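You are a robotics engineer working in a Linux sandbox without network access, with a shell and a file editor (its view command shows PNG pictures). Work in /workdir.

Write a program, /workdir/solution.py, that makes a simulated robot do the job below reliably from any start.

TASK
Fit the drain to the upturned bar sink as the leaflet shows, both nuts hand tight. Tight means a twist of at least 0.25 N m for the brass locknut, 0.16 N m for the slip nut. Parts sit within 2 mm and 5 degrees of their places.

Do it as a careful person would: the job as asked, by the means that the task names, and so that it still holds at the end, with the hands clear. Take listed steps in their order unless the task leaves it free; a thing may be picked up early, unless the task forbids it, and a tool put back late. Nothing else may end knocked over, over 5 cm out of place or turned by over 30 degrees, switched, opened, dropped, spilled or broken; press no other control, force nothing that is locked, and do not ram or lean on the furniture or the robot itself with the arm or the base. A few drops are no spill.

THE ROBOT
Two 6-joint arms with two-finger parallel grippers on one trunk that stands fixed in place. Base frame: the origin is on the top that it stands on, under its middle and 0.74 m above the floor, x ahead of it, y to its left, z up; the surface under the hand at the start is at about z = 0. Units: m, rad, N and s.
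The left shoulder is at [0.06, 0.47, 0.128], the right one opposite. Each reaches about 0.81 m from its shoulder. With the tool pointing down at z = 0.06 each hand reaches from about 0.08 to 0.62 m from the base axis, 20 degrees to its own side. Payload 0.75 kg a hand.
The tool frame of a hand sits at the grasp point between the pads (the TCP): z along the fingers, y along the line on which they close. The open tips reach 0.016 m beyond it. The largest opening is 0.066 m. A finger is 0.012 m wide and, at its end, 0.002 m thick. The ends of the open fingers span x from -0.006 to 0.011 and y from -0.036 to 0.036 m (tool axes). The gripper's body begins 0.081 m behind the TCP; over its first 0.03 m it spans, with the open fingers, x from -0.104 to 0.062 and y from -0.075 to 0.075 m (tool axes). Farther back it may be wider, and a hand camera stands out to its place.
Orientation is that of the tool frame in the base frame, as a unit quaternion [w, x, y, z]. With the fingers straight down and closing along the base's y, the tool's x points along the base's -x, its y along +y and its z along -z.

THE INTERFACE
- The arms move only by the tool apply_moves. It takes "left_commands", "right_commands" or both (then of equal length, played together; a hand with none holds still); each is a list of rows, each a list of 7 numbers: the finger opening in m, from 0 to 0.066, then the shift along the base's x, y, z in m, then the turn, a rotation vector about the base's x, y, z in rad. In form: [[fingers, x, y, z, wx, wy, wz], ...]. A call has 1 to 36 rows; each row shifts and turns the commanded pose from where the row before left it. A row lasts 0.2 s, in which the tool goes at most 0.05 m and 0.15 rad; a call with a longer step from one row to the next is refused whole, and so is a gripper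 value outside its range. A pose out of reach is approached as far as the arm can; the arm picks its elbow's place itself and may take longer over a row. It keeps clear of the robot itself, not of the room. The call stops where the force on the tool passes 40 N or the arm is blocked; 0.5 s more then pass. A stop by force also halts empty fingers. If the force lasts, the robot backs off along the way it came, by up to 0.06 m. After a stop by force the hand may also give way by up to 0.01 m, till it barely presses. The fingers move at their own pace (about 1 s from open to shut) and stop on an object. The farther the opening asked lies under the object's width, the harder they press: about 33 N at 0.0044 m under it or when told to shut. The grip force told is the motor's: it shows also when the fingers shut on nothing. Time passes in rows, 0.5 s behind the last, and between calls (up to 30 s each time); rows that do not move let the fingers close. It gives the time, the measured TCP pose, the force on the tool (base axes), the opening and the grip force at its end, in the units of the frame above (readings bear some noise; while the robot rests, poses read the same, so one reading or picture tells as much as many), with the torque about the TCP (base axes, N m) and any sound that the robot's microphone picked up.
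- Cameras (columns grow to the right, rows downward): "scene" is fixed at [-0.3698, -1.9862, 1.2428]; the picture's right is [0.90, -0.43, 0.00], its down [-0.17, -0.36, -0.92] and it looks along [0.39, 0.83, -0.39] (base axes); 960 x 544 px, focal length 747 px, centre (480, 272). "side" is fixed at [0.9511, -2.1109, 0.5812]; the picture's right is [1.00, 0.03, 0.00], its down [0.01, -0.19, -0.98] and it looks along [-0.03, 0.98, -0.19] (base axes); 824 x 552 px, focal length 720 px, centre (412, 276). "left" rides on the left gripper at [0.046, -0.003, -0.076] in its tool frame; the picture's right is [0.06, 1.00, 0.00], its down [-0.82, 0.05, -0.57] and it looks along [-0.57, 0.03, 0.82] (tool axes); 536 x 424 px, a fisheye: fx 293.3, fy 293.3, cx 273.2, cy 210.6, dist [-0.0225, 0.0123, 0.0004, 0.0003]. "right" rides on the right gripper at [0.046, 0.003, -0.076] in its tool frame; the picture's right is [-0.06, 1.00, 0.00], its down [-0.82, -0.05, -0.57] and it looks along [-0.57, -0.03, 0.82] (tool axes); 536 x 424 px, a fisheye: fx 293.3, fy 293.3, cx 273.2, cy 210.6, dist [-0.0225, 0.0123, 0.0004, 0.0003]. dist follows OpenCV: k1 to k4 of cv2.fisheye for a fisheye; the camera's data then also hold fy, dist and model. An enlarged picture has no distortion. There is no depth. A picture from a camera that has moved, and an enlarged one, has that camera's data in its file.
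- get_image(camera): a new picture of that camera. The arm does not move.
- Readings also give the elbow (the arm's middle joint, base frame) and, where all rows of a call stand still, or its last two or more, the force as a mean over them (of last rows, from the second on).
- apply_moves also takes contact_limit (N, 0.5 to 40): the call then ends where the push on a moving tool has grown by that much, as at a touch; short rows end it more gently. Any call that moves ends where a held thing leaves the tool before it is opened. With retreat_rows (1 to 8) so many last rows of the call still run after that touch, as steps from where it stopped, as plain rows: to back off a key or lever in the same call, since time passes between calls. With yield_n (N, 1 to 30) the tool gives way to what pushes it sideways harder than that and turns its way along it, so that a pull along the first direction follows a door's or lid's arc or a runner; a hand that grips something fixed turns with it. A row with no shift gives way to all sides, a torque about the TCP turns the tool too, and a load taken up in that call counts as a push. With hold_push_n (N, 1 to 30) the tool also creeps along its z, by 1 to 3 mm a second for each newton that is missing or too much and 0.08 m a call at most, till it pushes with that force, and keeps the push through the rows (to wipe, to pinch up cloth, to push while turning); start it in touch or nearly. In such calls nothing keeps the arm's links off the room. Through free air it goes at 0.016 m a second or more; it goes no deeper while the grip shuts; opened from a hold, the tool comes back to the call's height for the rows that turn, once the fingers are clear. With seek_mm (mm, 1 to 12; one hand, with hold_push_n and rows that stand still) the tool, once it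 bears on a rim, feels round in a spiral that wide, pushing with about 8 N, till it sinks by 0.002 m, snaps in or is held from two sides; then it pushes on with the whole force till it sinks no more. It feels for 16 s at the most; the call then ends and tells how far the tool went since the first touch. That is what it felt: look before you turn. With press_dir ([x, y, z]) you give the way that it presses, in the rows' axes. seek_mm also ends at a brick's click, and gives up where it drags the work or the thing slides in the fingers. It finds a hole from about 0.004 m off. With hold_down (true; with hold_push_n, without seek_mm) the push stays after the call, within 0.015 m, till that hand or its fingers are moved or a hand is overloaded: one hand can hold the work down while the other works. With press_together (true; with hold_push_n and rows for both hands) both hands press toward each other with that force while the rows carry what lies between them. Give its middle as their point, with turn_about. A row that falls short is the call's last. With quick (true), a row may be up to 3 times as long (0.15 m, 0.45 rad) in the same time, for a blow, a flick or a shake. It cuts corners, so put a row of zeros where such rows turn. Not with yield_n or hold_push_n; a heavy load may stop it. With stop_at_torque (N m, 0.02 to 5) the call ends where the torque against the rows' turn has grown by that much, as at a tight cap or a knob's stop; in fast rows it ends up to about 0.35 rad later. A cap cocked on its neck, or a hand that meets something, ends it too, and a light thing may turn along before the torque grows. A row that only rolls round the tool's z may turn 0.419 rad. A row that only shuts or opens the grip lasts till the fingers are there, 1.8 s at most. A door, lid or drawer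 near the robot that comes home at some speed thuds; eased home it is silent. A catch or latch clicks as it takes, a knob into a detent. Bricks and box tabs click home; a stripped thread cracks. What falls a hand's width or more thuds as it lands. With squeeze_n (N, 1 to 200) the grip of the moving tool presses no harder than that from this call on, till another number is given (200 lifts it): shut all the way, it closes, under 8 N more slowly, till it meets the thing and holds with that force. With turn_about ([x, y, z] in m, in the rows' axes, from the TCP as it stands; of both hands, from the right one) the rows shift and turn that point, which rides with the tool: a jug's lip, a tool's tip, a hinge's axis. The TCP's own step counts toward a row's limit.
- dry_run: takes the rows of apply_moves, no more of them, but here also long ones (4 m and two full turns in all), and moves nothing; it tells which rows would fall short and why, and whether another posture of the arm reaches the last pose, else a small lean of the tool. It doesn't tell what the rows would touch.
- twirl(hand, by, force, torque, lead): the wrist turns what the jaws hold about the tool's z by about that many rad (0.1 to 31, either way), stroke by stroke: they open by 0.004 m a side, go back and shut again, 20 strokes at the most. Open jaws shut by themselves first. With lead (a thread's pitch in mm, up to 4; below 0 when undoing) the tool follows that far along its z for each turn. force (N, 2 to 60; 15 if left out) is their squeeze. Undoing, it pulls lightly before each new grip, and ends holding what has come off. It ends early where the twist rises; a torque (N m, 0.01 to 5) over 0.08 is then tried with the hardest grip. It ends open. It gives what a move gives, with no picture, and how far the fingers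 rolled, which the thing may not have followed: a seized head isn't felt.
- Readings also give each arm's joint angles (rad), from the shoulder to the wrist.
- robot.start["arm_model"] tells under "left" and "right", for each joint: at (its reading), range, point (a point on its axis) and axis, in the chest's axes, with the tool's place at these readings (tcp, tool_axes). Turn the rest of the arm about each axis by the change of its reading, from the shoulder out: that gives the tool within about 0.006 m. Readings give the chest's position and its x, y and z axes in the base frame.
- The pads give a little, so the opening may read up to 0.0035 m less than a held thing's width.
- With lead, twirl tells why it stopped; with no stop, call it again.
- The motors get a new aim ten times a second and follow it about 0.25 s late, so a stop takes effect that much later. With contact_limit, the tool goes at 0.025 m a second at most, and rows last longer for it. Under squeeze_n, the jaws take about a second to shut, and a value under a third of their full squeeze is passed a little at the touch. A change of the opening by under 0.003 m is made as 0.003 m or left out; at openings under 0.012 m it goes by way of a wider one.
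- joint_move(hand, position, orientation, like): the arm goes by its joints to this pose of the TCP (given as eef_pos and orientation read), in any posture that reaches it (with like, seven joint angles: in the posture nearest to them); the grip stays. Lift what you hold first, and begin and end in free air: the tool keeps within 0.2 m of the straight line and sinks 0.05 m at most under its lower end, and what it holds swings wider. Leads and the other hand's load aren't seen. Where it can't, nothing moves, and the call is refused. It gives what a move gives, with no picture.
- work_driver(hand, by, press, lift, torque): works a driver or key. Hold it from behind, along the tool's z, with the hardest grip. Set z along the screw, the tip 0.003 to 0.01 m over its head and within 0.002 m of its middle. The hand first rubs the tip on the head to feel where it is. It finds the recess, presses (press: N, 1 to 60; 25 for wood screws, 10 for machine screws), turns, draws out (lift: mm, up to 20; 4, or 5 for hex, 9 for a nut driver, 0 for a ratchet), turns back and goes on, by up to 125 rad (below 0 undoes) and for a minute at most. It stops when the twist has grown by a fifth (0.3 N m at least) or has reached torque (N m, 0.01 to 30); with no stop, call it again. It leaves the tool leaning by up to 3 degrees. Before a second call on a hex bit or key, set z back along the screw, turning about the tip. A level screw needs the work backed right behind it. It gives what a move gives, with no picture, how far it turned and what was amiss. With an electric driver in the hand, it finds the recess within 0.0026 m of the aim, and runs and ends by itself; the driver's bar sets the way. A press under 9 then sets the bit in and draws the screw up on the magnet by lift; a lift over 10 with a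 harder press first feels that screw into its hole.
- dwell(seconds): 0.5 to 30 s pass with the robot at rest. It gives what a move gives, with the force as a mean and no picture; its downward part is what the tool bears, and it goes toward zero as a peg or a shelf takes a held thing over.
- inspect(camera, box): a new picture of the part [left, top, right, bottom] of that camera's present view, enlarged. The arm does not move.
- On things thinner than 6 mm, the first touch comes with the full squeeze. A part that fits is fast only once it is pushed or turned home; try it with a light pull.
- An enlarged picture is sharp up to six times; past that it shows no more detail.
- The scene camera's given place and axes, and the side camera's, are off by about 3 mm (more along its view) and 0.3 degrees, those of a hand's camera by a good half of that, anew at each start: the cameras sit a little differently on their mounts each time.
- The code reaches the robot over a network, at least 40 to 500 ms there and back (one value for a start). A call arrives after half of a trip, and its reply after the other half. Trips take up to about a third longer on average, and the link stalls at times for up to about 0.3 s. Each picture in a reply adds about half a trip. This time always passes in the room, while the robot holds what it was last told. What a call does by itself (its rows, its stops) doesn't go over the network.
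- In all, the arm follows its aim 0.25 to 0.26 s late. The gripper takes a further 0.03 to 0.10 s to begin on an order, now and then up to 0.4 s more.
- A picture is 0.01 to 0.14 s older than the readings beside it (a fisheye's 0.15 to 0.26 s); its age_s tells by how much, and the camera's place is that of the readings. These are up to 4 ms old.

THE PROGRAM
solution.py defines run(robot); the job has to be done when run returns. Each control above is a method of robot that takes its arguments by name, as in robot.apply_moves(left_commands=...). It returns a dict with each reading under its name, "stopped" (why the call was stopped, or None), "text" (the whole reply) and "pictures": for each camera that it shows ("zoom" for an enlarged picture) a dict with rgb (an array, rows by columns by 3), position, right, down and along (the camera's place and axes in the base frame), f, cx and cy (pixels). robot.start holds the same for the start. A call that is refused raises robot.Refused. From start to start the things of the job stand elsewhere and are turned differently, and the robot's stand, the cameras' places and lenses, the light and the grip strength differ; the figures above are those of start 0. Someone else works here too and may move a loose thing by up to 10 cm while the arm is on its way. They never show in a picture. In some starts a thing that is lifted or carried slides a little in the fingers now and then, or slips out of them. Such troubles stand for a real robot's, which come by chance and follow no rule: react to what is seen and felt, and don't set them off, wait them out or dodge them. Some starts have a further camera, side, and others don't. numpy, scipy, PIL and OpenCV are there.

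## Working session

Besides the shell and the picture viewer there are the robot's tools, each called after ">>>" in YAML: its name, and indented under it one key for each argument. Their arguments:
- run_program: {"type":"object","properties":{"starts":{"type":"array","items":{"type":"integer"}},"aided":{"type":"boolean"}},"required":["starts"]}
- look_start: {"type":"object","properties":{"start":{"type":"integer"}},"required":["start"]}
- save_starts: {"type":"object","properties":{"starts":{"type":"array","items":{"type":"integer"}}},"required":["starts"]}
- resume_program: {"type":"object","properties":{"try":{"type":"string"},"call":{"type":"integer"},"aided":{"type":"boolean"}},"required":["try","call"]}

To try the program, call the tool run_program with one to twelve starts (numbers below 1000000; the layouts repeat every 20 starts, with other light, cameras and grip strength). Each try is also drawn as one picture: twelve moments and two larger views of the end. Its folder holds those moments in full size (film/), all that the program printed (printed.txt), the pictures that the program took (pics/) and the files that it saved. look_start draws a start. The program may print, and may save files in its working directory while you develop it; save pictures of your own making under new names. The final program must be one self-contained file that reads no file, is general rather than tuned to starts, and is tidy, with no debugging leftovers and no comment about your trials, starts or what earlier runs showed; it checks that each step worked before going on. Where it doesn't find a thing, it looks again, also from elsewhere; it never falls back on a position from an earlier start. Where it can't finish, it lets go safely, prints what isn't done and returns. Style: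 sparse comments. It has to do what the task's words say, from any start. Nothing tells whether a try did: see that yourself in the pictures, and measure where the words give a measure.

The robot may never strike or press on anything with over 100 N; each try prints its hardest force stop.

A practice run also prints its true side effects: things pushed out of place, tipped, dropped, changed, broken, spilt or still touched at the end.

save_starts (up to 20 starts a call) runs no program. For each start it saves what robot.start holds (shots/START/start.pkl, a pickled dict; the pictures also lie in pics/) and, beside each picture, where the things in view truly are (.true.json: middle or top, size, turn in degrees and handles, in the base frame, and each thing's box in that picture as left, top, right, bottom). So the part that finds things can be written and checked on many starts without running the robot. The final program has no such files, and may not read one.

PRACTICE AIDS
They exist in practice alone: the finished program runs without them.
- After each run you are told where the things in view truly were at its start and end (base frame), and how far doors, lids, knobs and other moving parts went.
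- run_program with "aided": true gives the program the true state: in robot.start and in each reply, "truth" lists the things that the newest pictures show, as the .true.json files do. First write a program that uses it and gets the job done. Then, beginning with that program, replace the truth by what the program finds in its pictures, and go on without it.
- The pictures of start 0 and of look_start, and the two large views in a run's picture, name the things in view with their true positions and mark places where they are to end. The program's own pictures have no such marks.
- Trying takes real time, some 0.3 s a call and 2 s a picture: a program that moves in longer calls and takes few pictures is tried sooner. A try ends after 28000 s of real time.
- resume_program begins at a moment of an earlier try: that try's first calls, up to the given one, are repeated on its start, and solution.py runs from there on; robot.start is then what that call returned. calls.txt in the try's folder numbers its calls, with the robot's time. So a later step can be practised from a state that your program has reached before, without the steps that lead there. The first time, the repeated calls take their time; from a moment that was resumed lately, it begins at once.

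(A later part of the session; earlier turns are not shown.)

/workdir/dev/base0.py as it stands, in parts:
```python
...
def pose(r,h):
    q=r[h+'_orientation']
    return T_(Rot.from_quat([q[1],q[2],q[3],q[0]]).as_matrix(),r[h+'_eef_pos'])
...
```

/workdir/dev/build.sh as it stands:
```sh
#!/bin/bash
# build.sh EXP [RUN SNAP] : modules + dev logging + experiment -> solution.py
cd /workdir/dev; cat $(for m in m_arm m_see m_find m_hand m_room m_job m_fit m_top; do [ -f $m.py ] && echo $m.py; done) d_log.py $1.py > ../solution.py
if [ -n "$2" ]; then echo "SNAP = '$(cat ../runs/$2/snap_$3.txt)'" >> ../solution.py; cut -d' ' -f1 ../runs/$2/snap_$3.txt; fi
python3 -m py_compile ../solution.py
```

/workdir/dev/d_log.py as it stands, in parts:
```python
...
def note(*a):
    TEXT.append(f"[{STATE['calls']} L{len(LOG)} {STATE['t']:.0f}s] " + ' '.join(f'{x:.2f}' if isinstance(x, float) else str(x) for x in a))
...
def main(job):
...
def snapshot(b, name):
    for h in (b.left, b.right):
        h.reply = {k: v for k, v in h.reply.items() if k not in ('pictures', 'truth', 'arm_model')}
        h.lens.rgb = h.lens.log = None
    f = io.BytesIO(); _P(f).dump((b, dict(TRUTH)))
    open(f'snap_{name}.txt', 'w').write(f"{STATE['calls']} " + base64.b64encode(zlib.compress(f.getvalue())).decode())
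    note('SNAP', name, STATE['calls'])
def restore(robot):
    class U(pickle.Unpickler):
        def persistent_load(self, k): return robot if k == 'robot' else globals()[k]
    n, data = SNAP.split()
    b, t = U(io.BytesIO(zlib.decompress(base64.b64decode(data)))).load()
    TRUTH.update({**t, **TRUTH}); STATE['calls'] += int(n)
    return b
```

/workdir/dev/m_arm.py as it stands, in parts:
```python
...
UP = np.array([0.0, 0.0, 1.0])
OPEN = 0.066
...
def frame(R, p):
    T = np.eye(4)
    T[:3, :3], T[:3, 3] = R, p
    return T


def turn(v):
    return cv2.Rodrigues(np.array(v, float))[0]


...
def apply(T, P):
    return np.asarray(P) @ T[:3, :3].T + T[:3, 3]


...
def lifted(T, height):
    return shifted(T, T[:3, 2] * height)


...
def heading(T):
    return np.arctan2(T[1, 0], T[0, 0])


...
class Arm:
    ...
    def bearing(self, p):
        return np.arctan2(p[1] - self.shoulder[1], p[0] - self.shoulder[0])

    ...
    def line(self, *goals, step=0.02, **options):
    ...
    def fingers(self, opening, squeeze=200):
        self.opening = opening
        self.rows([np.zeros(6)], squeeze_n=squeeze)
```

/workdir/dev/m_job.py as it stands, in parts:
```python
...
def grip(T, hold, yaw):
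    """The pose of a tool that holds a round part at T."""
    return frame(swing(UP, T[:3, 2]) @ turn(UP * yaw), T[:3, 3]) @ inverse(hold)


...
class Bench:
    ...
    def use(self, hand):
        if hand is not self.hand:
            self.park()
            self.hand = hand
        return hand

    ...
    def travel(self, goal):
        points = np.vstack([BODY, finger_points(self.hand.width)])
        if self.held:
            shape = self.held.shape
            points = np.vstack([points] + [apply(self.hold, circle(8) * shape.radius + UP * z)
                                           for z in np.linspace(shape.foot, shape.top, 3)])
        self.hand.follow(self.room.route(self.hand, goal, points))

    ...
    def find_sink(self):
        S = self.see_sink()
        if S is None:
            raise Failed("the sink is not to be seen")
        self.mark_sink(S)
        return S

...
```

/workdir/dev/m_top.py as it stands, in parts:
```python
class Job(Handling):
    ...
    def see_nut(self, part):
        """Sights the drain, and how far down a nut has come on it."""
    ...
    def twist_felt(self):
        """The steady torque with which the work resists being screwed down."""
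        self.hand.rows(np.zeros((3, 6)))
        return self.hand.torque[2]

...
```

```bash
cd /workdir/runs; sed 's/ H \[.*F / F /' 049_start0/trace.txt | cut -c1-250; ls 049_start0/pics | head -20
```

```text
[303 L9 282s] sink 0.59 [353.   40.  151.6] [ 1.   0.2 -0.2]
[305 L14 285s]   nut [ 0.3  0.1 15.8] [-0.3  0.1] 0.58 0.57 S [353.2  39.5 150.9] tool [-11.1  20.   50.9] ([0.352, 0.04, 0.158], [0.148, 0.167], 0) -66.00 [0.352, 0.04, 0.076] -90.00 F [-5.7  7.9 -2.7] T [12. 17.  2.]
[307 L19 287s]   nut [-0.  -0.3 15.7] [-0.1 -0.4] 0.60 0.68 S [353.3  39.  151.1] tool [-6.2  5.8 27.2] ([0.352, 0.04, 0.158], [0.148, 0.167], 0) -66.00 [0.352, 0.04, 0.076] -90.00 F [-4.   7.2 -1.9] T [17. 15.  3.]
[309 L24 288s]   nut [ 0.1 -0.3 15.4] [-0.1 -0.6] 0.60 0.62 S [353.2  39.6 151.5] tool [ 1.8 -1.  17.7] ([0.352, 0.04, 0.158], [0.148, 0.167], 0) -66.00 [0.352, 0.04, 0.076] -90.00 F [-0.4 -0.4  3.2] T [14. 16.  3.]
[312 L30 292s]   nut [-1.   0.2 16.5] [0.  0.1] 0.55 0.67 S [353.4  38.7 150.5] tool [-3.9 -0.6 12.8] ([0.352, 0.04, 0.158], [0.148, 0.167], 0) -66.00 [0.352, 0.04, 0.076] -90.00 F [-4.5 14.2 -3.6] T [-14. -12. -13.]
[314 L35 295s]   nut [-0.4  0.3 16.9] [0.2 0. ] 0.54 0.66 S [353.3  39.  150.1] tool [ 2.6 -1.8 15.2] ([0.352, 0.04, 0.158], [0.148, 0.167], 0) -66.00 [0.352, 0.04, 0.076] -90.00 F [  4.3 -11.4   1.6] T [16. -3. 11.]
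[316 L40 297s]   nut [ 0.3  0.4 16.8] [ 0.1 -0.4] 0.59 0.56 S [353.3  38.7 149.9] tool [ 1.9  2.3 16.6] ([0.352, 0.04, 0.158], [0.148, 0.167], 0) -66.00 [0.352, 0.04, 0.076] -90.00 F [ 4.8 -9.3  1. ] T [21.  7. -2.]
[318 L45 300s]   nut [ 0.3 -0.3 16.3] [ 0.1 -0. ] 0.60 0.55 S [353.8  39.4 150.3] tool [-1.4  2.1 18.5] ([0.352, 0.04, 0.158], [0.148, 0.167], 0) -66.00 [0.352, 0.04, 0.076] -90.00 F [-8.8  7.9 -2.8] T [ -7. -16.  10.]
[320 L50 302s]   nut [-0.1 -0.3 16. ] [0.5 0.5] 0.82 0.67 S [354.2  38.8 149.8] tool [ 0.3 -0.6 15.4] ([0.352, 0.04, 0.158], [0.148, 0.167], 0) -66.00 [0.352, 0.04, 0.076] -90.00 F [-10.9  10.9  -2.9] T [-14.  -9.  12.]
[320 L50 302s] SNAP swing 320
[320 L50 302s] back
[323 L56 309s]   nut [-0.3  0.1 16.5] [-0.1 -0. ] 0.58 0.71 S [352.2  38.5 150.6] tool [-2.7  0.3 18.4] ([0.352, 0.04, 0.158], [0.148, 0.167], 0) -66.00 [0.352, 0.04, 0.076] -90.00 F [-5.  15.5 -3.8] T [-10. -11. -15.]
[324 L57 311s] width 50.60
[326 L62 314s]   nut [-0.4  0.3 16.7] [0.3 0.2] 0.71 0.72 S [352.9  38.9 150.2] tool [-2.6  0.6 17.3] ([0.352, 0.04, 0.157], [0.148, 0.167], 0) -106.00 [0.352, 0.04, 0.076] -90.00 F [-1.3 -6.9  3.8] T [51.  1. 17.]
[328 L67 316s]   nut [-0.1  0.5 16.5] [ 0.2 -0.1] 0.63 0.59 S [353.6  39.  149.9] tool [ 1.5 -1.7 16.9] ([0.352, 0.04, 0.157], [0.147, 0.167], 0) -156.00 [0.352, 0.04, 0.076] -90.00 F [ 3.2 -9.9  3.2] T [30.  9. -5.]
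[330 L72 318s]   nut [ 0.2  1.  16.5] [ 0.1 -0.7] 0.67 0.58 S [354.1  37.7 149.2] tool [-0.1  1.  17.6] ([0.352, 0.04, 0.157], [0.147, 0.166], 0) 159.00 [0.352, 0.04, 0.076] -90.00 F [-7.5  1.5  1. ] T [-16. -37.  10.]
[332 L77 321s]   nut [-0.3 -0.5 15.6] [0.2 0.2] 0.68 0.58 S [354.8  38.7 149.6] tool [-0.6 -0.6 16.7] ([0.352, 0.04, 0.156], [0.147, 0.166], 0) 119.00 [0.352, 0.04, 0.076] -90.00 F [-15.3   9.9  -0.1] T [-19. -16.  14.]
[333 L78 322s] back
[336 L84 329s]   nut [-0.2  0.4 15.7] [0.1 0.4] 0.66 0.73 S [352.4  38.6 150.1] tool [-1.8  0.4 18.4] ([0.352, 0.04, 0.156], [0.147, 0.166], 0) 119.00 [0.352, 0.04, 0.076] -90.00 F [-4.6 14.1 -4.1] T [-14.  -6. -14.]
[337 L85 331s] width 50.40
[339 L90 334s]   nut [-0.4  0.3 15.6] [0.2 0.3] 0.68 0.70 S [353.   38.8 150.3] tool [-2.3  0.7 17.6] ([0.352, 0.04, 0.156], [0.147, 0.166], 0) 79.00 [0.352, 0.04, 0.076] -90.00 F [ 1.7 -8.8  4.5] T [41. -5. 15.]
[341 L95 336s]   nut [ 0.2  0.3 15.6] [ 0.3 -0.3] 0.64 0.62 S [353.1  39.4 150.2] tool [ 1.5 -1.9 16.5] ([0.352, 0.04, 0.156], [0.146, 0.166], 0) 47.00 [0.352, 0.04, 0.076] -90.00 F [ 2.6 -9.2  2.7] T [34.  2.  0.]
[343 L100 339s]   nut [ 0.3  0.6 15.5] [ 0.  -0.2] 0.61 0.60 S [353.3  39.6 149.4] tool [-0.2 -0.8 16.9] ([0.352, 0.041, 0.156], [0.146, 0.165], 0) 9.00 [0.352, 0.041, 0.076] -90.00 F [-7.   1.5 -0.3] T [-18. -42.  10.]
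[345 L105 342s]   nut [-0.2 -0.3 14.6] [0.4 0.4] 0.65 0.59 S [354.3  39.7 149.8] tool [-1.3 -1.1 16. ] ([0.352, 0.041, 0.156], [0.146, 0.165], 0) -32.00 [0.352, 0.041, 0.076] -90.00 F [-14.5   8.2  -0.1] T [-31. -25.  17.]
[346 L106 343s] back
[349 L112 350s]   nut [-0.4  0.2 14.6] [ 0.  -0.1] 0.56 0.70 S [351.8  39.6 150. ] tool [-1.6 -0.5 16.1] ([0.352, 0.041, 0.156], [0.146, 0.165], 0) -32.00 [0.352, 0.041, 0.076] -90.00 F [-3.7 14.1 -4. ] T [-16.  -3. -13.]
[350 L113 352s] width 50.40
[352 L118 354s]   nut [-0.3  0.3 14.7] [0.2 0.3] 0.63 0.69 S [352.8  39.9 150.1] tool [-2.   0.5 15.2] ([0.352, 0.041, 0.155], [0.146, 0.165], 0) -71.00 [0.352, 0.041, 0.076] -90.00 F [-0.5 -5.7  4.8] T [48. -3. 19.]
[354 L123 356s]   nut [ 0.3  0.4 14.5] [ 0.2 -0.4] 0.70 0.58 S [352.6  40.2 150.1] tool [ 1.4 -1.6 14.2] ([0.352, 0.041, 0.155], [0.145, 0.165], 0) -118.00 [0.352, 0.041, 0.076] -90.00 F [ 0.3 -5.3  0.9] T [38. -8.  3.]
[356 L128 359s]   nut [ 0.3  0.7 14.5] [-0.  -0.3] 0.60 0.63 S [353.6  39.9 149.3] tool [-0.1 -1.1 14.7] ([0.352, 0.042, 0.155], [0.145, 0.164], 0) -158.00 [0.352, 0.042, 0.076] -90.00 F [-13.3   7.2   0.4] T [-11. -41.  13.]
[358 L133 361s]   nut [ 0.2  0.1 13.2] [0.8 0.6] 0.75 0.63 S [354.6  39.7 149.7] tool [-0.8 -1.1 13.4] ([0.352, 0.041, 0.155], [0.145, 0.164], 0) 162.00 [0.352, 0.041, 0.076] -90.00 F [-20.5  15.3  -0.5] T [-18.  -6.  20.]
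[359 L134 362s] back
[362 L140 370s]   nut [-0.4  0.1 13.7] [0.2 0.3] 0.63 0.71 S [352.6  39.6 150.2] tool [-0.9 -0.6 16.1] ([0.352, 0.041, 0.155], [0.145, 0.164], 0) 162.00 [0.352, 0.041, 0.076] -90.00 F [-3.4 10.7 -3.1] T [-7. -7. -7.]
[363 L141 372s] width 49.30
[365 L146 374s]   nut [-0.3  0.3 13.5] [0.3 0. ] 0.64 0.70 S [353.4  40.1 150.1] tool [-0.6  0.1 15.5] ([0.352, 0.041, 0.154], [0.145, 0.164], 0) 119.00 [0.352, 0.041, 0.076] -90.00 F [ 1.4 -5.7  4.6] T [45. -4. 17.]
[367 L151 376s]   nut [ 0.2  0.3 13.5] [ 0.3 -0.2] 0.66 0.59 S [353.1  40.5 150.2] tool [ 1.4 -1.5 14.3] ([0.352, 0.041, 0.154], [0.144, 0.164], 0) 80.00 [0.352, 0.041, 0.076] -90.00 F [ 0.1 -3.9  0.6] T [16.  1.  5.]
[369 L156 379s]   nut [ 0.2  0.7 13.5] [ 0.1 -0.2] 0.63 0.64 S [354.1  39.5 149.1] tool [-0.1 -1.  14.7] ([0.352, 0.041, 0.154], [0.144, 0.163], 0) 39.00 [0.352, 0.041, 0.076] -90.00 F [-8.   5.3  0.3] T [ -1. -30.  12.]
[371 L161 381s]   nut [ 0.2  0.1 12.2] [0.7 0.6] 0.70 0.65 S [354.4  39.6 150. ] tool [-1.  -1.  13.5] ([0.352, 0.041, 0.154], [0.144, 0.163], 0) -1.00 [0.352, 0.041, 0.076] -90.00 F [-15.9  11.    0. ] T [-26. -20.  14.]
334_zoom.json
334_zoom.png
335_left.json
335_left.png
336_right.json
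336_right.png
340_left.json
340_left.png
341_zoom.json
341_zoom.png
343_zoom.json
343_zoom.png
345_zoom.json
345_zoom.png
348_zoom.json
348_zoom.png
349_zoom.json
349_zoom.png
351_zoom.json
351_zoom.png
```

```bash
cd /workdir/dev; cat > e31.py <<'E'


def job(robot):
    b = restore(robot)
    part, hand = b.slip_nut, b.use(b.left)
    hold, facing = part.hold(0.62), hand.bearing(b.sink[:3, 3])
    def at(S, a, back=0.0): return lifted(grip(lifted(S, b.stack[part]), hold, facing + a), -back)
    hand.fingers(OPEN)
    b.travel(at(b.sink, 0, 0.08))
    b.target = b.find_sink()
    for back in (0.04, 0.015, 0):
        hand.line(at(b.target, 0, back), step=0.005); b.see_nut(part)
    A = np.linspace(1.4, -1.4, 5); S = {}; idle = {}
    def sweep(a0, a1, S): hand.line(*[at(S, a) for a in np.linspace(a0, a1, int(abs(a1 - a0) / 0.1) + 2)[1:]])
    sweep(0, 1.4, b.target); b.see_nut(part); S[0] = b.target
    for k in range(1, 5):
        sweep(A[k - 1], A[k], b.target); idle[k] = hand.torque[2]; b.see_nut(part); S[k] = b.target
    for n in range(20):
        sweep(A[4], A[2], S[2]); sweep(A[2], A[0], S[0]); b.see_nut(part)
        hand.fingers(0, 12); felt = []
        for k in range(1, 5):
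            sweep(A[k - 1], A[k], S[k]); felt.append(hand.torque[2] - idle[k])
            if felt[-1] > 0.2: break
        note('felt', np.array(felt) * 100, hand.width * 1e3)
        if felt[-1] > 0.2: break
        hand.fingers(OPEN)
    b.see_nut(part); b.extra = S, idle, k; snapshot(b, 'seat')
    a = A[k]
    for squeeze, n in ((20, 8), (200, 12)):
        hand.fingers(0, squeeze)
        for _ in range(n):
            R = turn(-0.03 * UP); p = apply(hand.pose, hold[:3, 3])
            hand.line(frame(R @ hand.pose[:3, :3], p + R @ (hand.pose[:3, 3] - p)))
            note('step', squeeze, b.twist_felt() - idle[k], hand.width * 1e3, hand.reply['left_finger_force'], np.degrees(heading(hand.pose)), [l for l in hand.reply['text'].split('\n') if 'sound' in l or 'crack' in l]); b.see_nut(part)
    hand.fingers(OPEN)
run = main(job)
E
./build.sh e31 039_start0 slip_done
```

```text
298
```

>>> resume_program:
  try: "039_start0"
  call: 298
  aided: true

```text
start 0: the program ran to its end; ended at 544 s after 174 calls; force stops 0; side effects: none; picture: runs/050_start0/film.png
truly, at the start (base frame, m): drain gasket middle [0.285, -0.182, 0.023], turned -87.0 degrees; friction washer middle [0.289, -0.278, 0.022], turned -87.0 degrees; flanged tailpiece middle [0.46, -0.223, 0.058], turned -87.0 degrees; brass locknut middle [0.4, -0.145, 0.019], turned 95.0 degrees; slip nut middle [0.434, -0.305, 0.022], turned -133.0 degrees; drain parts board middle [0.37, -0.227, 0.01], turned -87.0 degrees; sink drain leaflet middle [0.628, -0.242, 0.133], turned -90.0 degrees
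truly, at the end (base frame, m): drain gasket middle [0.354, 0.04, 0.108], turned -46.0 degrees; friction washer middle [0.353, 0.039, 0.112], turned -33.0 degrees; flanged tailpiece middle [0.353, 0.04, 0.197], turned -59.0 degrees; brass locknut middle [0.353, 0.04, 0.127], turned 136.0 degrees; slip nut middle [0.353, 0.04, 0.149], turned -66.0 degrees; upturned bar sink middle [0.353, 0.04, 0.076], turned -90.0 degrees; drain parts board middle [0.369, -0.227, 0.01], turned -87.0 degrees; sink drain leaflet middle [0.628, -0.242, 0.133], turned -90.0 degrees
real 357 cpu 7 pictures 41
```

```bash
cd /workdir/runs; sed 's/ H \[.*F / F /; s/(\[0.3[0-9]*, 0.0[0-9]*, /([/; s/ S \[[^]]*\]//' 050_start0/trace.txt | cut -c1-220 | tail -n +10
```

```text
[322 L55 310s]   nut [-0.3  0.1 16.6] [0. 0.] 0.54 0.72 tool [-1.8 -0.5 17.6] ([0.158], [0.148, 0.167], 0) -66.00 [0.352, 0.04, 0.076] -90.00 F [-4.2  8.7 -1. ] T [ 9. -1.  2.]
[327 L60 321s] felt [ 4. -1.  1.  8.] 48.90
[331 L67 329s]   nut [-0.2  0.4 16. ] [0.3 0.5] 0.68 0.66 tool [-4.4 -0.6 19.5] ([0.157], [0.147, 0.166], 0) 147.00 [0.353, 0.039, 0.076] -90.00 F [-4.6 14.4 -3.3] T [ -7. -12.  -9.]
[336 L72 340s] felt [4. 0. 7. 7.] 48.90
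[340 L79 348s]   nut [-0.   0.  14.8] [-0.1 -0.3] 0.70 0.64 tool [-2.7  0.7 19.2] ([0.156], [0.146, 0.165], 0) -2.00 [0.353, 0.039, 0.076] -90.00 F [-4.1 14.4 -3. ] T [-10. -12. -12.]
[345 L84 360s] felt [1. 0. 0. 5.] 48.90
[349 L91 368s]   nut [ 0.1  0.3 14.3] [0.3 0.4] 0.70 0.66 tool [-2.5  0.6 15.3] ([0.155], [0.145, 0.164], 0) -152.00 [0.353, 0.039, 0.076] -90.00 F [-4.9 14.  -4. ] T [-14.  -2. -12.]
[354 L96 379s] felt [ 6. -2.  0.  6.] 48.90
[358 L103 387s]   nut [ 0.   0.4 13.1] [-0.3  0. ] 0.61 0.64 tool [-2.4  1.2 16.1] ([0.154], [0.144, 0.163], 0) 57.00 [0.353, 0.039, 0.076] -90.00 F [-4.9 14.3 -4.2] T [-11. -13. -17.]
[363 L108 398s] felt [ 5.  1. -1.  9.] 48.90
[367 L115 407s]   nut [ 0.4  0.2 12. ] [-0.3 -0.3] 0.70 0.64 tool [-2.2  1.  14.2] ([0.153], [0.143, 0.162], 0) -94.00 [0.353, 0.04, 0.076] -90.00 F [-4.  14.  -3.3] T [-12. -13. -11.]
[372 L120 418s] felt [4. 3. 4. 7.] 48.90
[376 L127 426s]   nut [ 0.1  0.1 11.2] [-0.1 -0.3] 0.61 0.66 tool [-2.1  2.  14. ] ([0.152], [0.143, 0.162], 0) 117.00 [0.353, 0.04, 0.076] -90.00 F [-4.8 13.8 -3.5] T [ -9. -14. -14.]
[381 L132 438s] felt [ 3.  2.  0. 12.] 49.10
[385 L139 446s]   nut [ 0.   0.4 10.6] [0.4 0.4] 0.63 0.62 tool [-2.4 -1.7 13.3] ([0.151], [0.142, 0.161], 0) -35.00 [0.353, 0.04, 0.076] -90.00 F [-5.3 14.5 -3.3] T [-12. -12. -16.]
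[390 L144 457s] felt [4. 0. 1. 8.] 50.60
[394 L151 466s]   nut [-0.2  0.3  9.6] [0.4 0.4] 0.68 0.60 tool [-2.6 -0.3 12.4] ([0.15], [0.141, 0.16], 0) 165.00 [0.353, 0.04, 0.076] -90.00 F [-5.1 13.8 -4.2] T [-11. -14. -11.]
[399 L156 477s] felt [6. 3. 4. 3.] 49.10
[403 L163 486s]   nut [0.1 0.3 8.7] [0.  0.2] 0.64 0.61 tool [-1.8 -1.1 11.8] ([0.149], [0.14, 0.159], 0) 14.00 [0.353, 0.04, 0.076] -90.00 F [-4.8 13.8 -3.4] T [-12.  -6. -16.]
[406 L166 493s] felt [11. 34.] 49.60
[407 L170 493s]   nut [0.2 0.3 8.7] [ 0.1 -0.4] 0.67 0.56 tool [-0.1  0.8  9.7] ([0.149], [0.139, 0.158], 0) -66.00 [0.353, 0.04, 0.076] -90.00 F [ 3.2 -8.7  3.3] T [ 25. -14.  35.]
[407 L170 493s] SNAP seat 407
[410 L173 496s] step 20 0.54 49.60 19.40 124.62 []
[411 L177 496s]   nut [0.2 0.3 8.8] [ 0.1 -0.4] 0.67 0.57 tool [-0.2  0.8  9.8] ([0.149], [0.139, 0.158], 0) -66.00 [0.353, 0.04, 0.076] -90.00 F [  4.2 -12.2  -0.1] T [  4. -18.  55.]
[413 L179 499s] step 20 0.32 49.80 20.10 122.52 []
[414 L183 499s]   nut [0.2 0.1 8.7] [ 0.1 -0.4] 0.68 0.58 tool [-0.5  1.5  9.8] ([0.149], [0.139, 0.158], 0) -66.00 [0.353, 0.04, 0.076] -90.00 F [ 2.9 -5.5 -1.2] T [-30.  -4.  33.]
[416 L185 501s] step 20 0.45 50.00 21.10 121.28 []
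[417 L189 501s]   nut [-0.1  0.1  8.5] [-0.  -0.6] 0.68 0.55 tool [-1.3  1.8  9.7] ([0.149], [0.139, 0.158], 0) -66.00 [0.353, 0.04, 0.076] -90.00 F [ 0.9 -4.9 -2. ] T [-15.  -2.  46.]
[419 L191 504s] step 20 0.56 50.20 21.90 119.54 []
[420 L195 504s]   nut [-0.1  0.2  8. ] [-0.   0.1] 0.60 0.52 tool [-1.4  2.7  9.9] ([0.149], [0.139, 0.158], 0) -66.00 [0.353, 0.04, 0.076] -90.00 F [-1.5 -2.   4.4] T [25.  7. 57.]
[422 L197 506s] step 20 0.53 50.20 22.10 117.85 []
[423 L201 506s]   nut [0.  0.2 7.8] [-0.2 -0.2] 0.66 0.54 tool [-1.4  2.9  9.8] ([0.149], [0.139, 0.158], 0) -66.00 [0.353, 0.04, 0.076] -90.00 F [-3.1  0.5  3.9] T [18.  1. 54.]
[425 L203 509s] step 20 0.54 50.40 20.10 115.66 []
[426 L207 509s]   nut [-0.4  0.2  7.8] [-0.1 -0. ] 0.68 0.61 tool [-1.8  3.2  9.5] ([0.149], [0.139, 0.158], 0) -66.00 [0.353, 0.04, 0.076] -90.00 F [-6.6  4.6  0.1] T [-10. -31.  55.]
[428 L209 511s] step 20 0.46 50.40 20.40 113.58 []
[429 L213 511s]   nut [0.  0.4 7.9] [0.1 0.1] 0.69 0.57 tool [-1.5  3.9  9.6] ([0.149], [0.139, 0.158], 0) -66.00 [0.353, 0.04, 0.076] -90.00 F [-6.1  3.6 -0.4] T [-11. -31.  47.]
[431 L215 513s] step 20 0.42 50.40 19.80 111.83 []
[432 L219 513s]   nut [-0.4  0.3  7.9] [ 0. -0.] 0.66 0.58 tool [-2.1  4.5  9.7] ([0.149], [0.139, 0.158], 0) -66.00 [0.353, 0.04, 0.076] -90.00 F [-7.7  7.6 -0.7] T [ -2. -28.  43.]
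[435 L222 517s] step 200 0.53 50.20 31.40 110.71 []
[436 L226 517s]   nut [0.1 0.4 7.9] [0.1 0. ] 0.63 0.54 tool [-1.2  4.2  9.6] ([0.149], [0.139, 0.158], 0) -66.00 [0.353, 0.04, 0.076] -90.00 F [-8.7  7.4 -0.1] T [  1. -24.  54.]
[438 L228 519s] step 200 0.43 50.00 31.20 108.55 []
[439 L232 519s]   nut [0.1 0.3 7.8] [0.1 0.1] 0.64 0.56 tool [-1.2  4.6  9.5] ([0.149], [0.139, 0.158], 0) -66.00 [0.353, 0.04, 0.076] -90.00 F [-8.4  8.8 -0.4] T [-10. -16.  44.]
[441 L234 522s] step 200 0.33 49.80 31.00 106.50 []
[442 L238 522s]   nut [0.1 0.3 7.7] [0.4 0.1] 0.68 0.60 tool [-1.1  4.8  9.5] ([0.149], [0.139, 0.158], 0) -66.00 [0.353, 0.04, 0.076] -90.00 F [-7.6  7.7 -0.9] T [-11.  -9.  34.]
[444 L240 524s] step 200 0.35 49.30 29.70 104.84 []
[445 L244 524s]   nut [0.2 0.2 7.7] [0.4 0. ] 0.69 0.57 tool [-0.9  5.   9.3] ([0.149], [0.139, 0.158], 0) -66.00 [0.353, 0.04, 0.076] -90.00 F [-9.5  9.6 -0.6] T [ -3. -22.  36.]
[447 L246 526s] step 200 0.40 49.10 28.50 102.49 []
[448 L250 526s]   nut [0.2 0.3 7.8] [0.2 0. ] 0.66 0.59 tool [-0.8  5.   9.4] ([0.149], [0.139, 0.158], 0) -66.00 [0.353, 0.04, 0.076] -90.00 F [-8.3  6.4  0.3] T [-10. -28.  41.]
[450 L252 529s] step 200 0.52 48.70 27.70 101.00 []
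[451 L256 529s]   nut [0.2 0.3 7.9] [0.1 0.1] 0.71 0.63 tool [-0.6  5.3  9.3] ([0.149], [0.139, 0.158], 0) -66.00 [0.353, 0.04, 0.076] -90.00 F [-9.1  8.1  0. ] T [-11. -38.  53.]
[453 L258 531s] step 200 0.66 48.50 27.20 100.20 []
[454 L262 531s]   nut [0.1 0.3 7.9] [0.1 0. ] 0.73 0.66 tool [-0.5  4.8  9.3] ([0.149], [0.139, 0.158], 0) -66.00 [0.353, 0.04, 0.076] -90.00 F [-9.   6.9  0.7] T [ -7. -37.  67.]
[456 L264 534s] step 200 0.90 48.50 27.60 99.44 []
[457 L268 534s]   nut [0.2 0.3 8. ] [0.  0.1] 0.75 0.63 tool [-0.4  4.6  9.2] ([0.149], [0.139, 0.158], 0) -66.00 [0.353, 0.04, 0.076] -90.00 F [-8.7  5.   0. ] T [  2. -39.  91.]
[459 L270 536s] step 200 1.08 48.70 27.60 97.96 []
[460 L274 536s]   nut [0.3 0.2 8. ] [ 0.1 -0. ] 0.74 0.63 tool [-0.2  4.2  9. ] ([0.149], [0.139, 0.158], 0) -66.00 [0.353, 0.04, 0.076] -90.00 F [-10.6   7.1  -0.2] T [ -3. -44. 109.]
[462 L276 538s] step 200 1.29 48.90 28.10 96.71 []
[463 L280 538s]   nut [0.3 0.2 8.2] [ 0.  -0.2] 0.70 0.63 tool [0.1 4.6 9.1] ([0.149], [0.139, 0.158], 0) -66.00 [0.353, 0.04, 0.076] -90.00 F [-11.    9.1  -0.1] T [ -4. -69. 130.]
[465 L282 541s] step 200 1.21 49.10 28.90 95.53 []
[466 L286 541s]   nut [0.3 0.3 8.3] [ 0.2 -0.1] 0.69 0.60 tool [-0.   5.4  9.6] ([0.149], [0.139, 0.158], 0) -66.00 [0.353, 0.04, 0.076] -90.00 F [-11.6   8.5  -0.1] T [  2. -52. 122.]
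[468 L288 543s] step 200 1.26 49.30 29.40 93.99 []
[469 L292 543s]   nut [0.4 0.3 8.3] [ 0.2 -0.1] 0.67 0.58 tool [0.1 6.  9.6] ([0.149], [0.139, 0.158], 0) -66.00 [0.353, 0.04, 0.076] -90.00 F [-13.5  10.5   0.9] T [  3. -35. 127.]
```

```bash
cd /workdir/dev; grep -a "on?" ../runs/039_start{0,4}/trace.txt | awk '$(NF-1)>0.55' | cut -c18-140 | head -40; grep -a "spot" ../runs/03[789]*/trace.txt | cut -c9-150 | head -40
```

```text
0/trace.txt:[89 L257 88s]     on? gasket [  1.    2.  -43.8] [-0.1  0.2] 0.80 1.00
0/trace.txt:[131 L358 129s]     on? washer [ -0.    0.2 -38.8] [ 0.3 -0.2] 0.73 1.00
0/trace.txt:[131 L360 129s]     on? washer [ -0.7  -1.3 -31.1] [ -4.  -13.7] 0.57 0.95
0/trace.txt:[131 L365 129s]     on? washer [ -0.9  -1.5 -30.2] [ -8.3 -14.1] 0.59 0.90
0/trace.txt:[171 L459 165s]     on? locknut [  0.3   0.6 -17.4] [ 0.1 -0.1] 0.89 0.96
0/trace.txt:[171 L460 165s]     on? locknut [  0.3   0.6 -17.3] [ 0.1 -0.2] 0.88 0.96
0/trace.txt:[171 L461 165s]     on? locknut [  0.3   0.6 -17.4] [ 0.1 -0.3] 0.88 0.96
0/trace.txt:[171 L462 165s]     on? locknut [  0.7   1.3 -17.4] [ 0.7 -0.2] 0.81 0.97
0/trace.txt:[171 L463 165s]     on? locknut [  0.3   0.6 -17.5] [-0.   0.1] 0.86 0.96
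0/trace.txt:[171 L464 165s]     on? locknut [  0.3   0.6 -17.5] [-0.2  0.1] 0.85 0.96
0/trace.txt:[248 L645 224s]     on? tailpiece [-1.5  1.2 99.5] [-0.5  0.4] 0.73 0.00
4/trace.txt:[78 L189 86s]     on? gasket [  0.5  -0.4 -42.5] [-1.  -0.7] 0.76 1.00
4/trace.txt:[78 L196 86s]     on? gasket [  0.5  -0.8 -41.4] [-2.  -9.4] 0.71 1.00
4/trace.txt:[117 L284 128s]     on? washer [  0.6  -0.7 -39. ] [-1.3 -0.5] 0.74 1.00
4/trace.txt:[117 L290 128s]     on? washer [ -0.9  -1.9 -32.8] [-19.6  -5.8] 0.60 1.00
4/trace.txt:[117 L291 128s]     on? washer [  0.6  -1.6 -32. ] [ -4.4 -14.8] 0.57 1.00
4/trace.txt:[160 L389 170s]     on? locknut [  0.2   0.5 -17.5] [ 0.1 -0.6] 0.82 0.99
4/trace.txt:[160 L390 170s]     on? locknut [  0.2   0.5 -17.3] [ 0.  -0.6] 0.81 0.99
4/trace.txt:[160 L391 170s]     on? locknut [  0.3   0.5 -17.5] [ 0.2 -0.9] 0.83 0.99
4/trace.txt:[160 L392 170s]     on? locknut [  0.5   0.9 -17.4] [1.1 1. ] 0.69 0.98
4/trace.txt:[160 L393 170s]     on? locknut [  0.4   0.7 -17.3] [1.3 1.8] 0.77 0.98
4/trace.txt:[160 L394 170s]     on? locknut [  0.2   0.5 -17.5] [-0.2 -0.5] 0.81 0.99
4/trace.txt:[160 L395 170s]     on? locknut [  0.4   0.9 -17.4] [0.7 1.2] 0.72 0.98
4/trace.txt:[212 L511 220s]     on? tailpiece [ -1.3   1.7 100. ] [-0.4  0.5] 0.81 0.00
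039_start0/trace.txt:[39 L87 45s] spot gasket 0.98 0.21 [ 282.  -185.4   27.3] 1.30 err (array([-3. , -3.4,  2.8]), 0)
039_start0/trace.txt:[40 L96 45s] spot gasket 0.61 0.32 [ 398.4 -151.1   24.3] 12.15 err (array([113.3,  30.6,  -0.2]), 0)
039_start0/trace.txt:[41 L105 45s] spot gasket 0.55 0.20 [ 287.3 -281.4   22.1] 12.53 err (array([  2.6, -99.1,  -2.5]), 0)
039_start0/trace.txt:[42 L114 45s] spot washer 0.92 0.13 [ 284.4 -287.2   17.2] 0.04 err (array([-4.6, -9.2, -5.6]), 0)
039_start0/trace.txt:[43 L123 45s] spot washer 0.61 0.30 [ 395.9 -153.5   29.6] 12.07 err (array([106.8, 124.6,   6.9]), 0)
039_start0/trace.txt:[44 L132 45s] spot locknut 0.91 0.28 [ 396.3 -149.8   26.9] 2.74 err (array([-3.9, -5. ,  2. ]), 0)
039_start0/trace.txt:[45 L136 45s] spot tailpiece 0.48 0.20 [ 529.5 -434.7  122.1] 4.04 err (array([  72.6, -209.5,   10.2]), 0)
039_start0/trace.txt:[46 L145 45s] spot slip nut 0.87 0.15 [ 427.4 -310.7   38.1] 1.88 err (array([-6.3, -5.6,  6.9]), 0)
039_start0/trace.txt:[49 L157 52s] spot gasket 0.99 0.84 [ 287.5 -181.8   23.7] 0.35 err (array([ 2.5,  0.2, -0.8]), 0)
039_start0/trace.txt:[50 L161 52s] spot washer 0.78 0.87 [ 292.2 -277.8   21.5] 0.49 err (array([ 3.2,  0.2, -1.2]), 0)
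039_start0/trace.txt:[51 L170 52s] spot locknut 0.90 0.69 [ 402.1 -143.8   23.9] 0.46 err (array([ 2.1,  1.2, -1. ]), 0)
039_start0/trace.txt:[52 L174 52s] spot tailpiece 0.79 0.70 [ 463.1 -221.5  110.9] 0.26 err (array([ 2.9,  1.6, -1.1]), 0)
039_start0/trace.txt:[53 L178 52s] spot slip nut 0.95 0.80 [ 436.8 -303.8   29.4] 0.37 err (array([ 2.8,  1.2, -1.8]), 0)
039_start4/trace.txt:[39 L87 47s] spot gasket 0.97 0.84 [ 172.4 -153.4   24.4] 0.24 err (array([ 0.4,  2.6, -0.1]), 0)
039_start4/trace.txt:[40 L96 47s] spot washer 0.93 0.86 [ 170.7 -249.4   21.9] 0.27 err (array([ 1.7,  2.6, -0.9]), 0)
039_start4/trace.txt:[41 L105 47s] spot locknut 0.91 0.69 [ 250.7 -188.9   24.5] 0.32 err (array([ 0.6,  4.1, -0.4]), 0)
039_start4/trace.txt:[42 L109 47s] spot tailpiece 0.48 0.14 [ 388.3 -267.8  125. ] 1.20 err (array([ 44.6, -56.7,  13.1]), 0)
039_start4/trace.txt:[43 L113 47s] spot slip nut 0.92 0.83 [ 327.5 -276.3   29. ] 0.33 err (array([ 2.4,  5.7, -2.2]), 0)
039_start4/trace.txt:[46 L120 54s] spot tailpiece 0.82 0.73 [ 345.6 -205.6  110.2] 0.47 err (array([ 1.1,  4.5, -1.8]), 0)
039_start8/trace.txt:[39 L83 57s] spot gasket 0.98 0.82 [ 168.3 -119.3   22.8] 0.68 err (array([-1.7, -6.3, -1.7]), 0)
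039_start8/trace.txt:[40 L87 57s] spot washer 0.90 0.81 [ 163.6 -215.2   20.4] 0.96 err (array([-2.4, -6.2, -2.3]), 0)
039_start8/trace.txt:[41 L96 57s] spot locknut 0.56 0.63 [ 369.5 -268.7   17.2] 15.92 err (array([-1.6, -6.5, -3.5]), 16)
039_start8/trace.txt:[42 L100 57s] spot tailpiece 0.60 0.20 [ 311.2 -268.1  119.9] 2.38 err (array([-27.7, -98.2,   8. ]), 0)
039_start8/trace.txt:[43 L104 57s] spot tailpiece 0.49 0.20 [ 168.9 -135.8  117. ] 6.20 err (array([-176. ,   37.5,    5.3]), 0)
039_start8/trace.txt:[44 L108 57s] spot slip nut 0.77 0.71 [ 368.7 -101.3   28.8] 0.49 err (array([-1.4, -6.3, -2.3]), 0)
039_start8/trace.txt:[47 L115 65s] spot tailpiece 0.72 0.20 [ 332.3 -263.8  113.9] 5.52 err (array([ -9.5, -89.7,   2.2]), 0)
039_start8/trace.txt:[48 L119 65s] spot tailpiece 0.70 0.67 [ 340.1 -176.2  107.7] 0.42 err (array([-1.3, -7. , -4.3]), 0)
```

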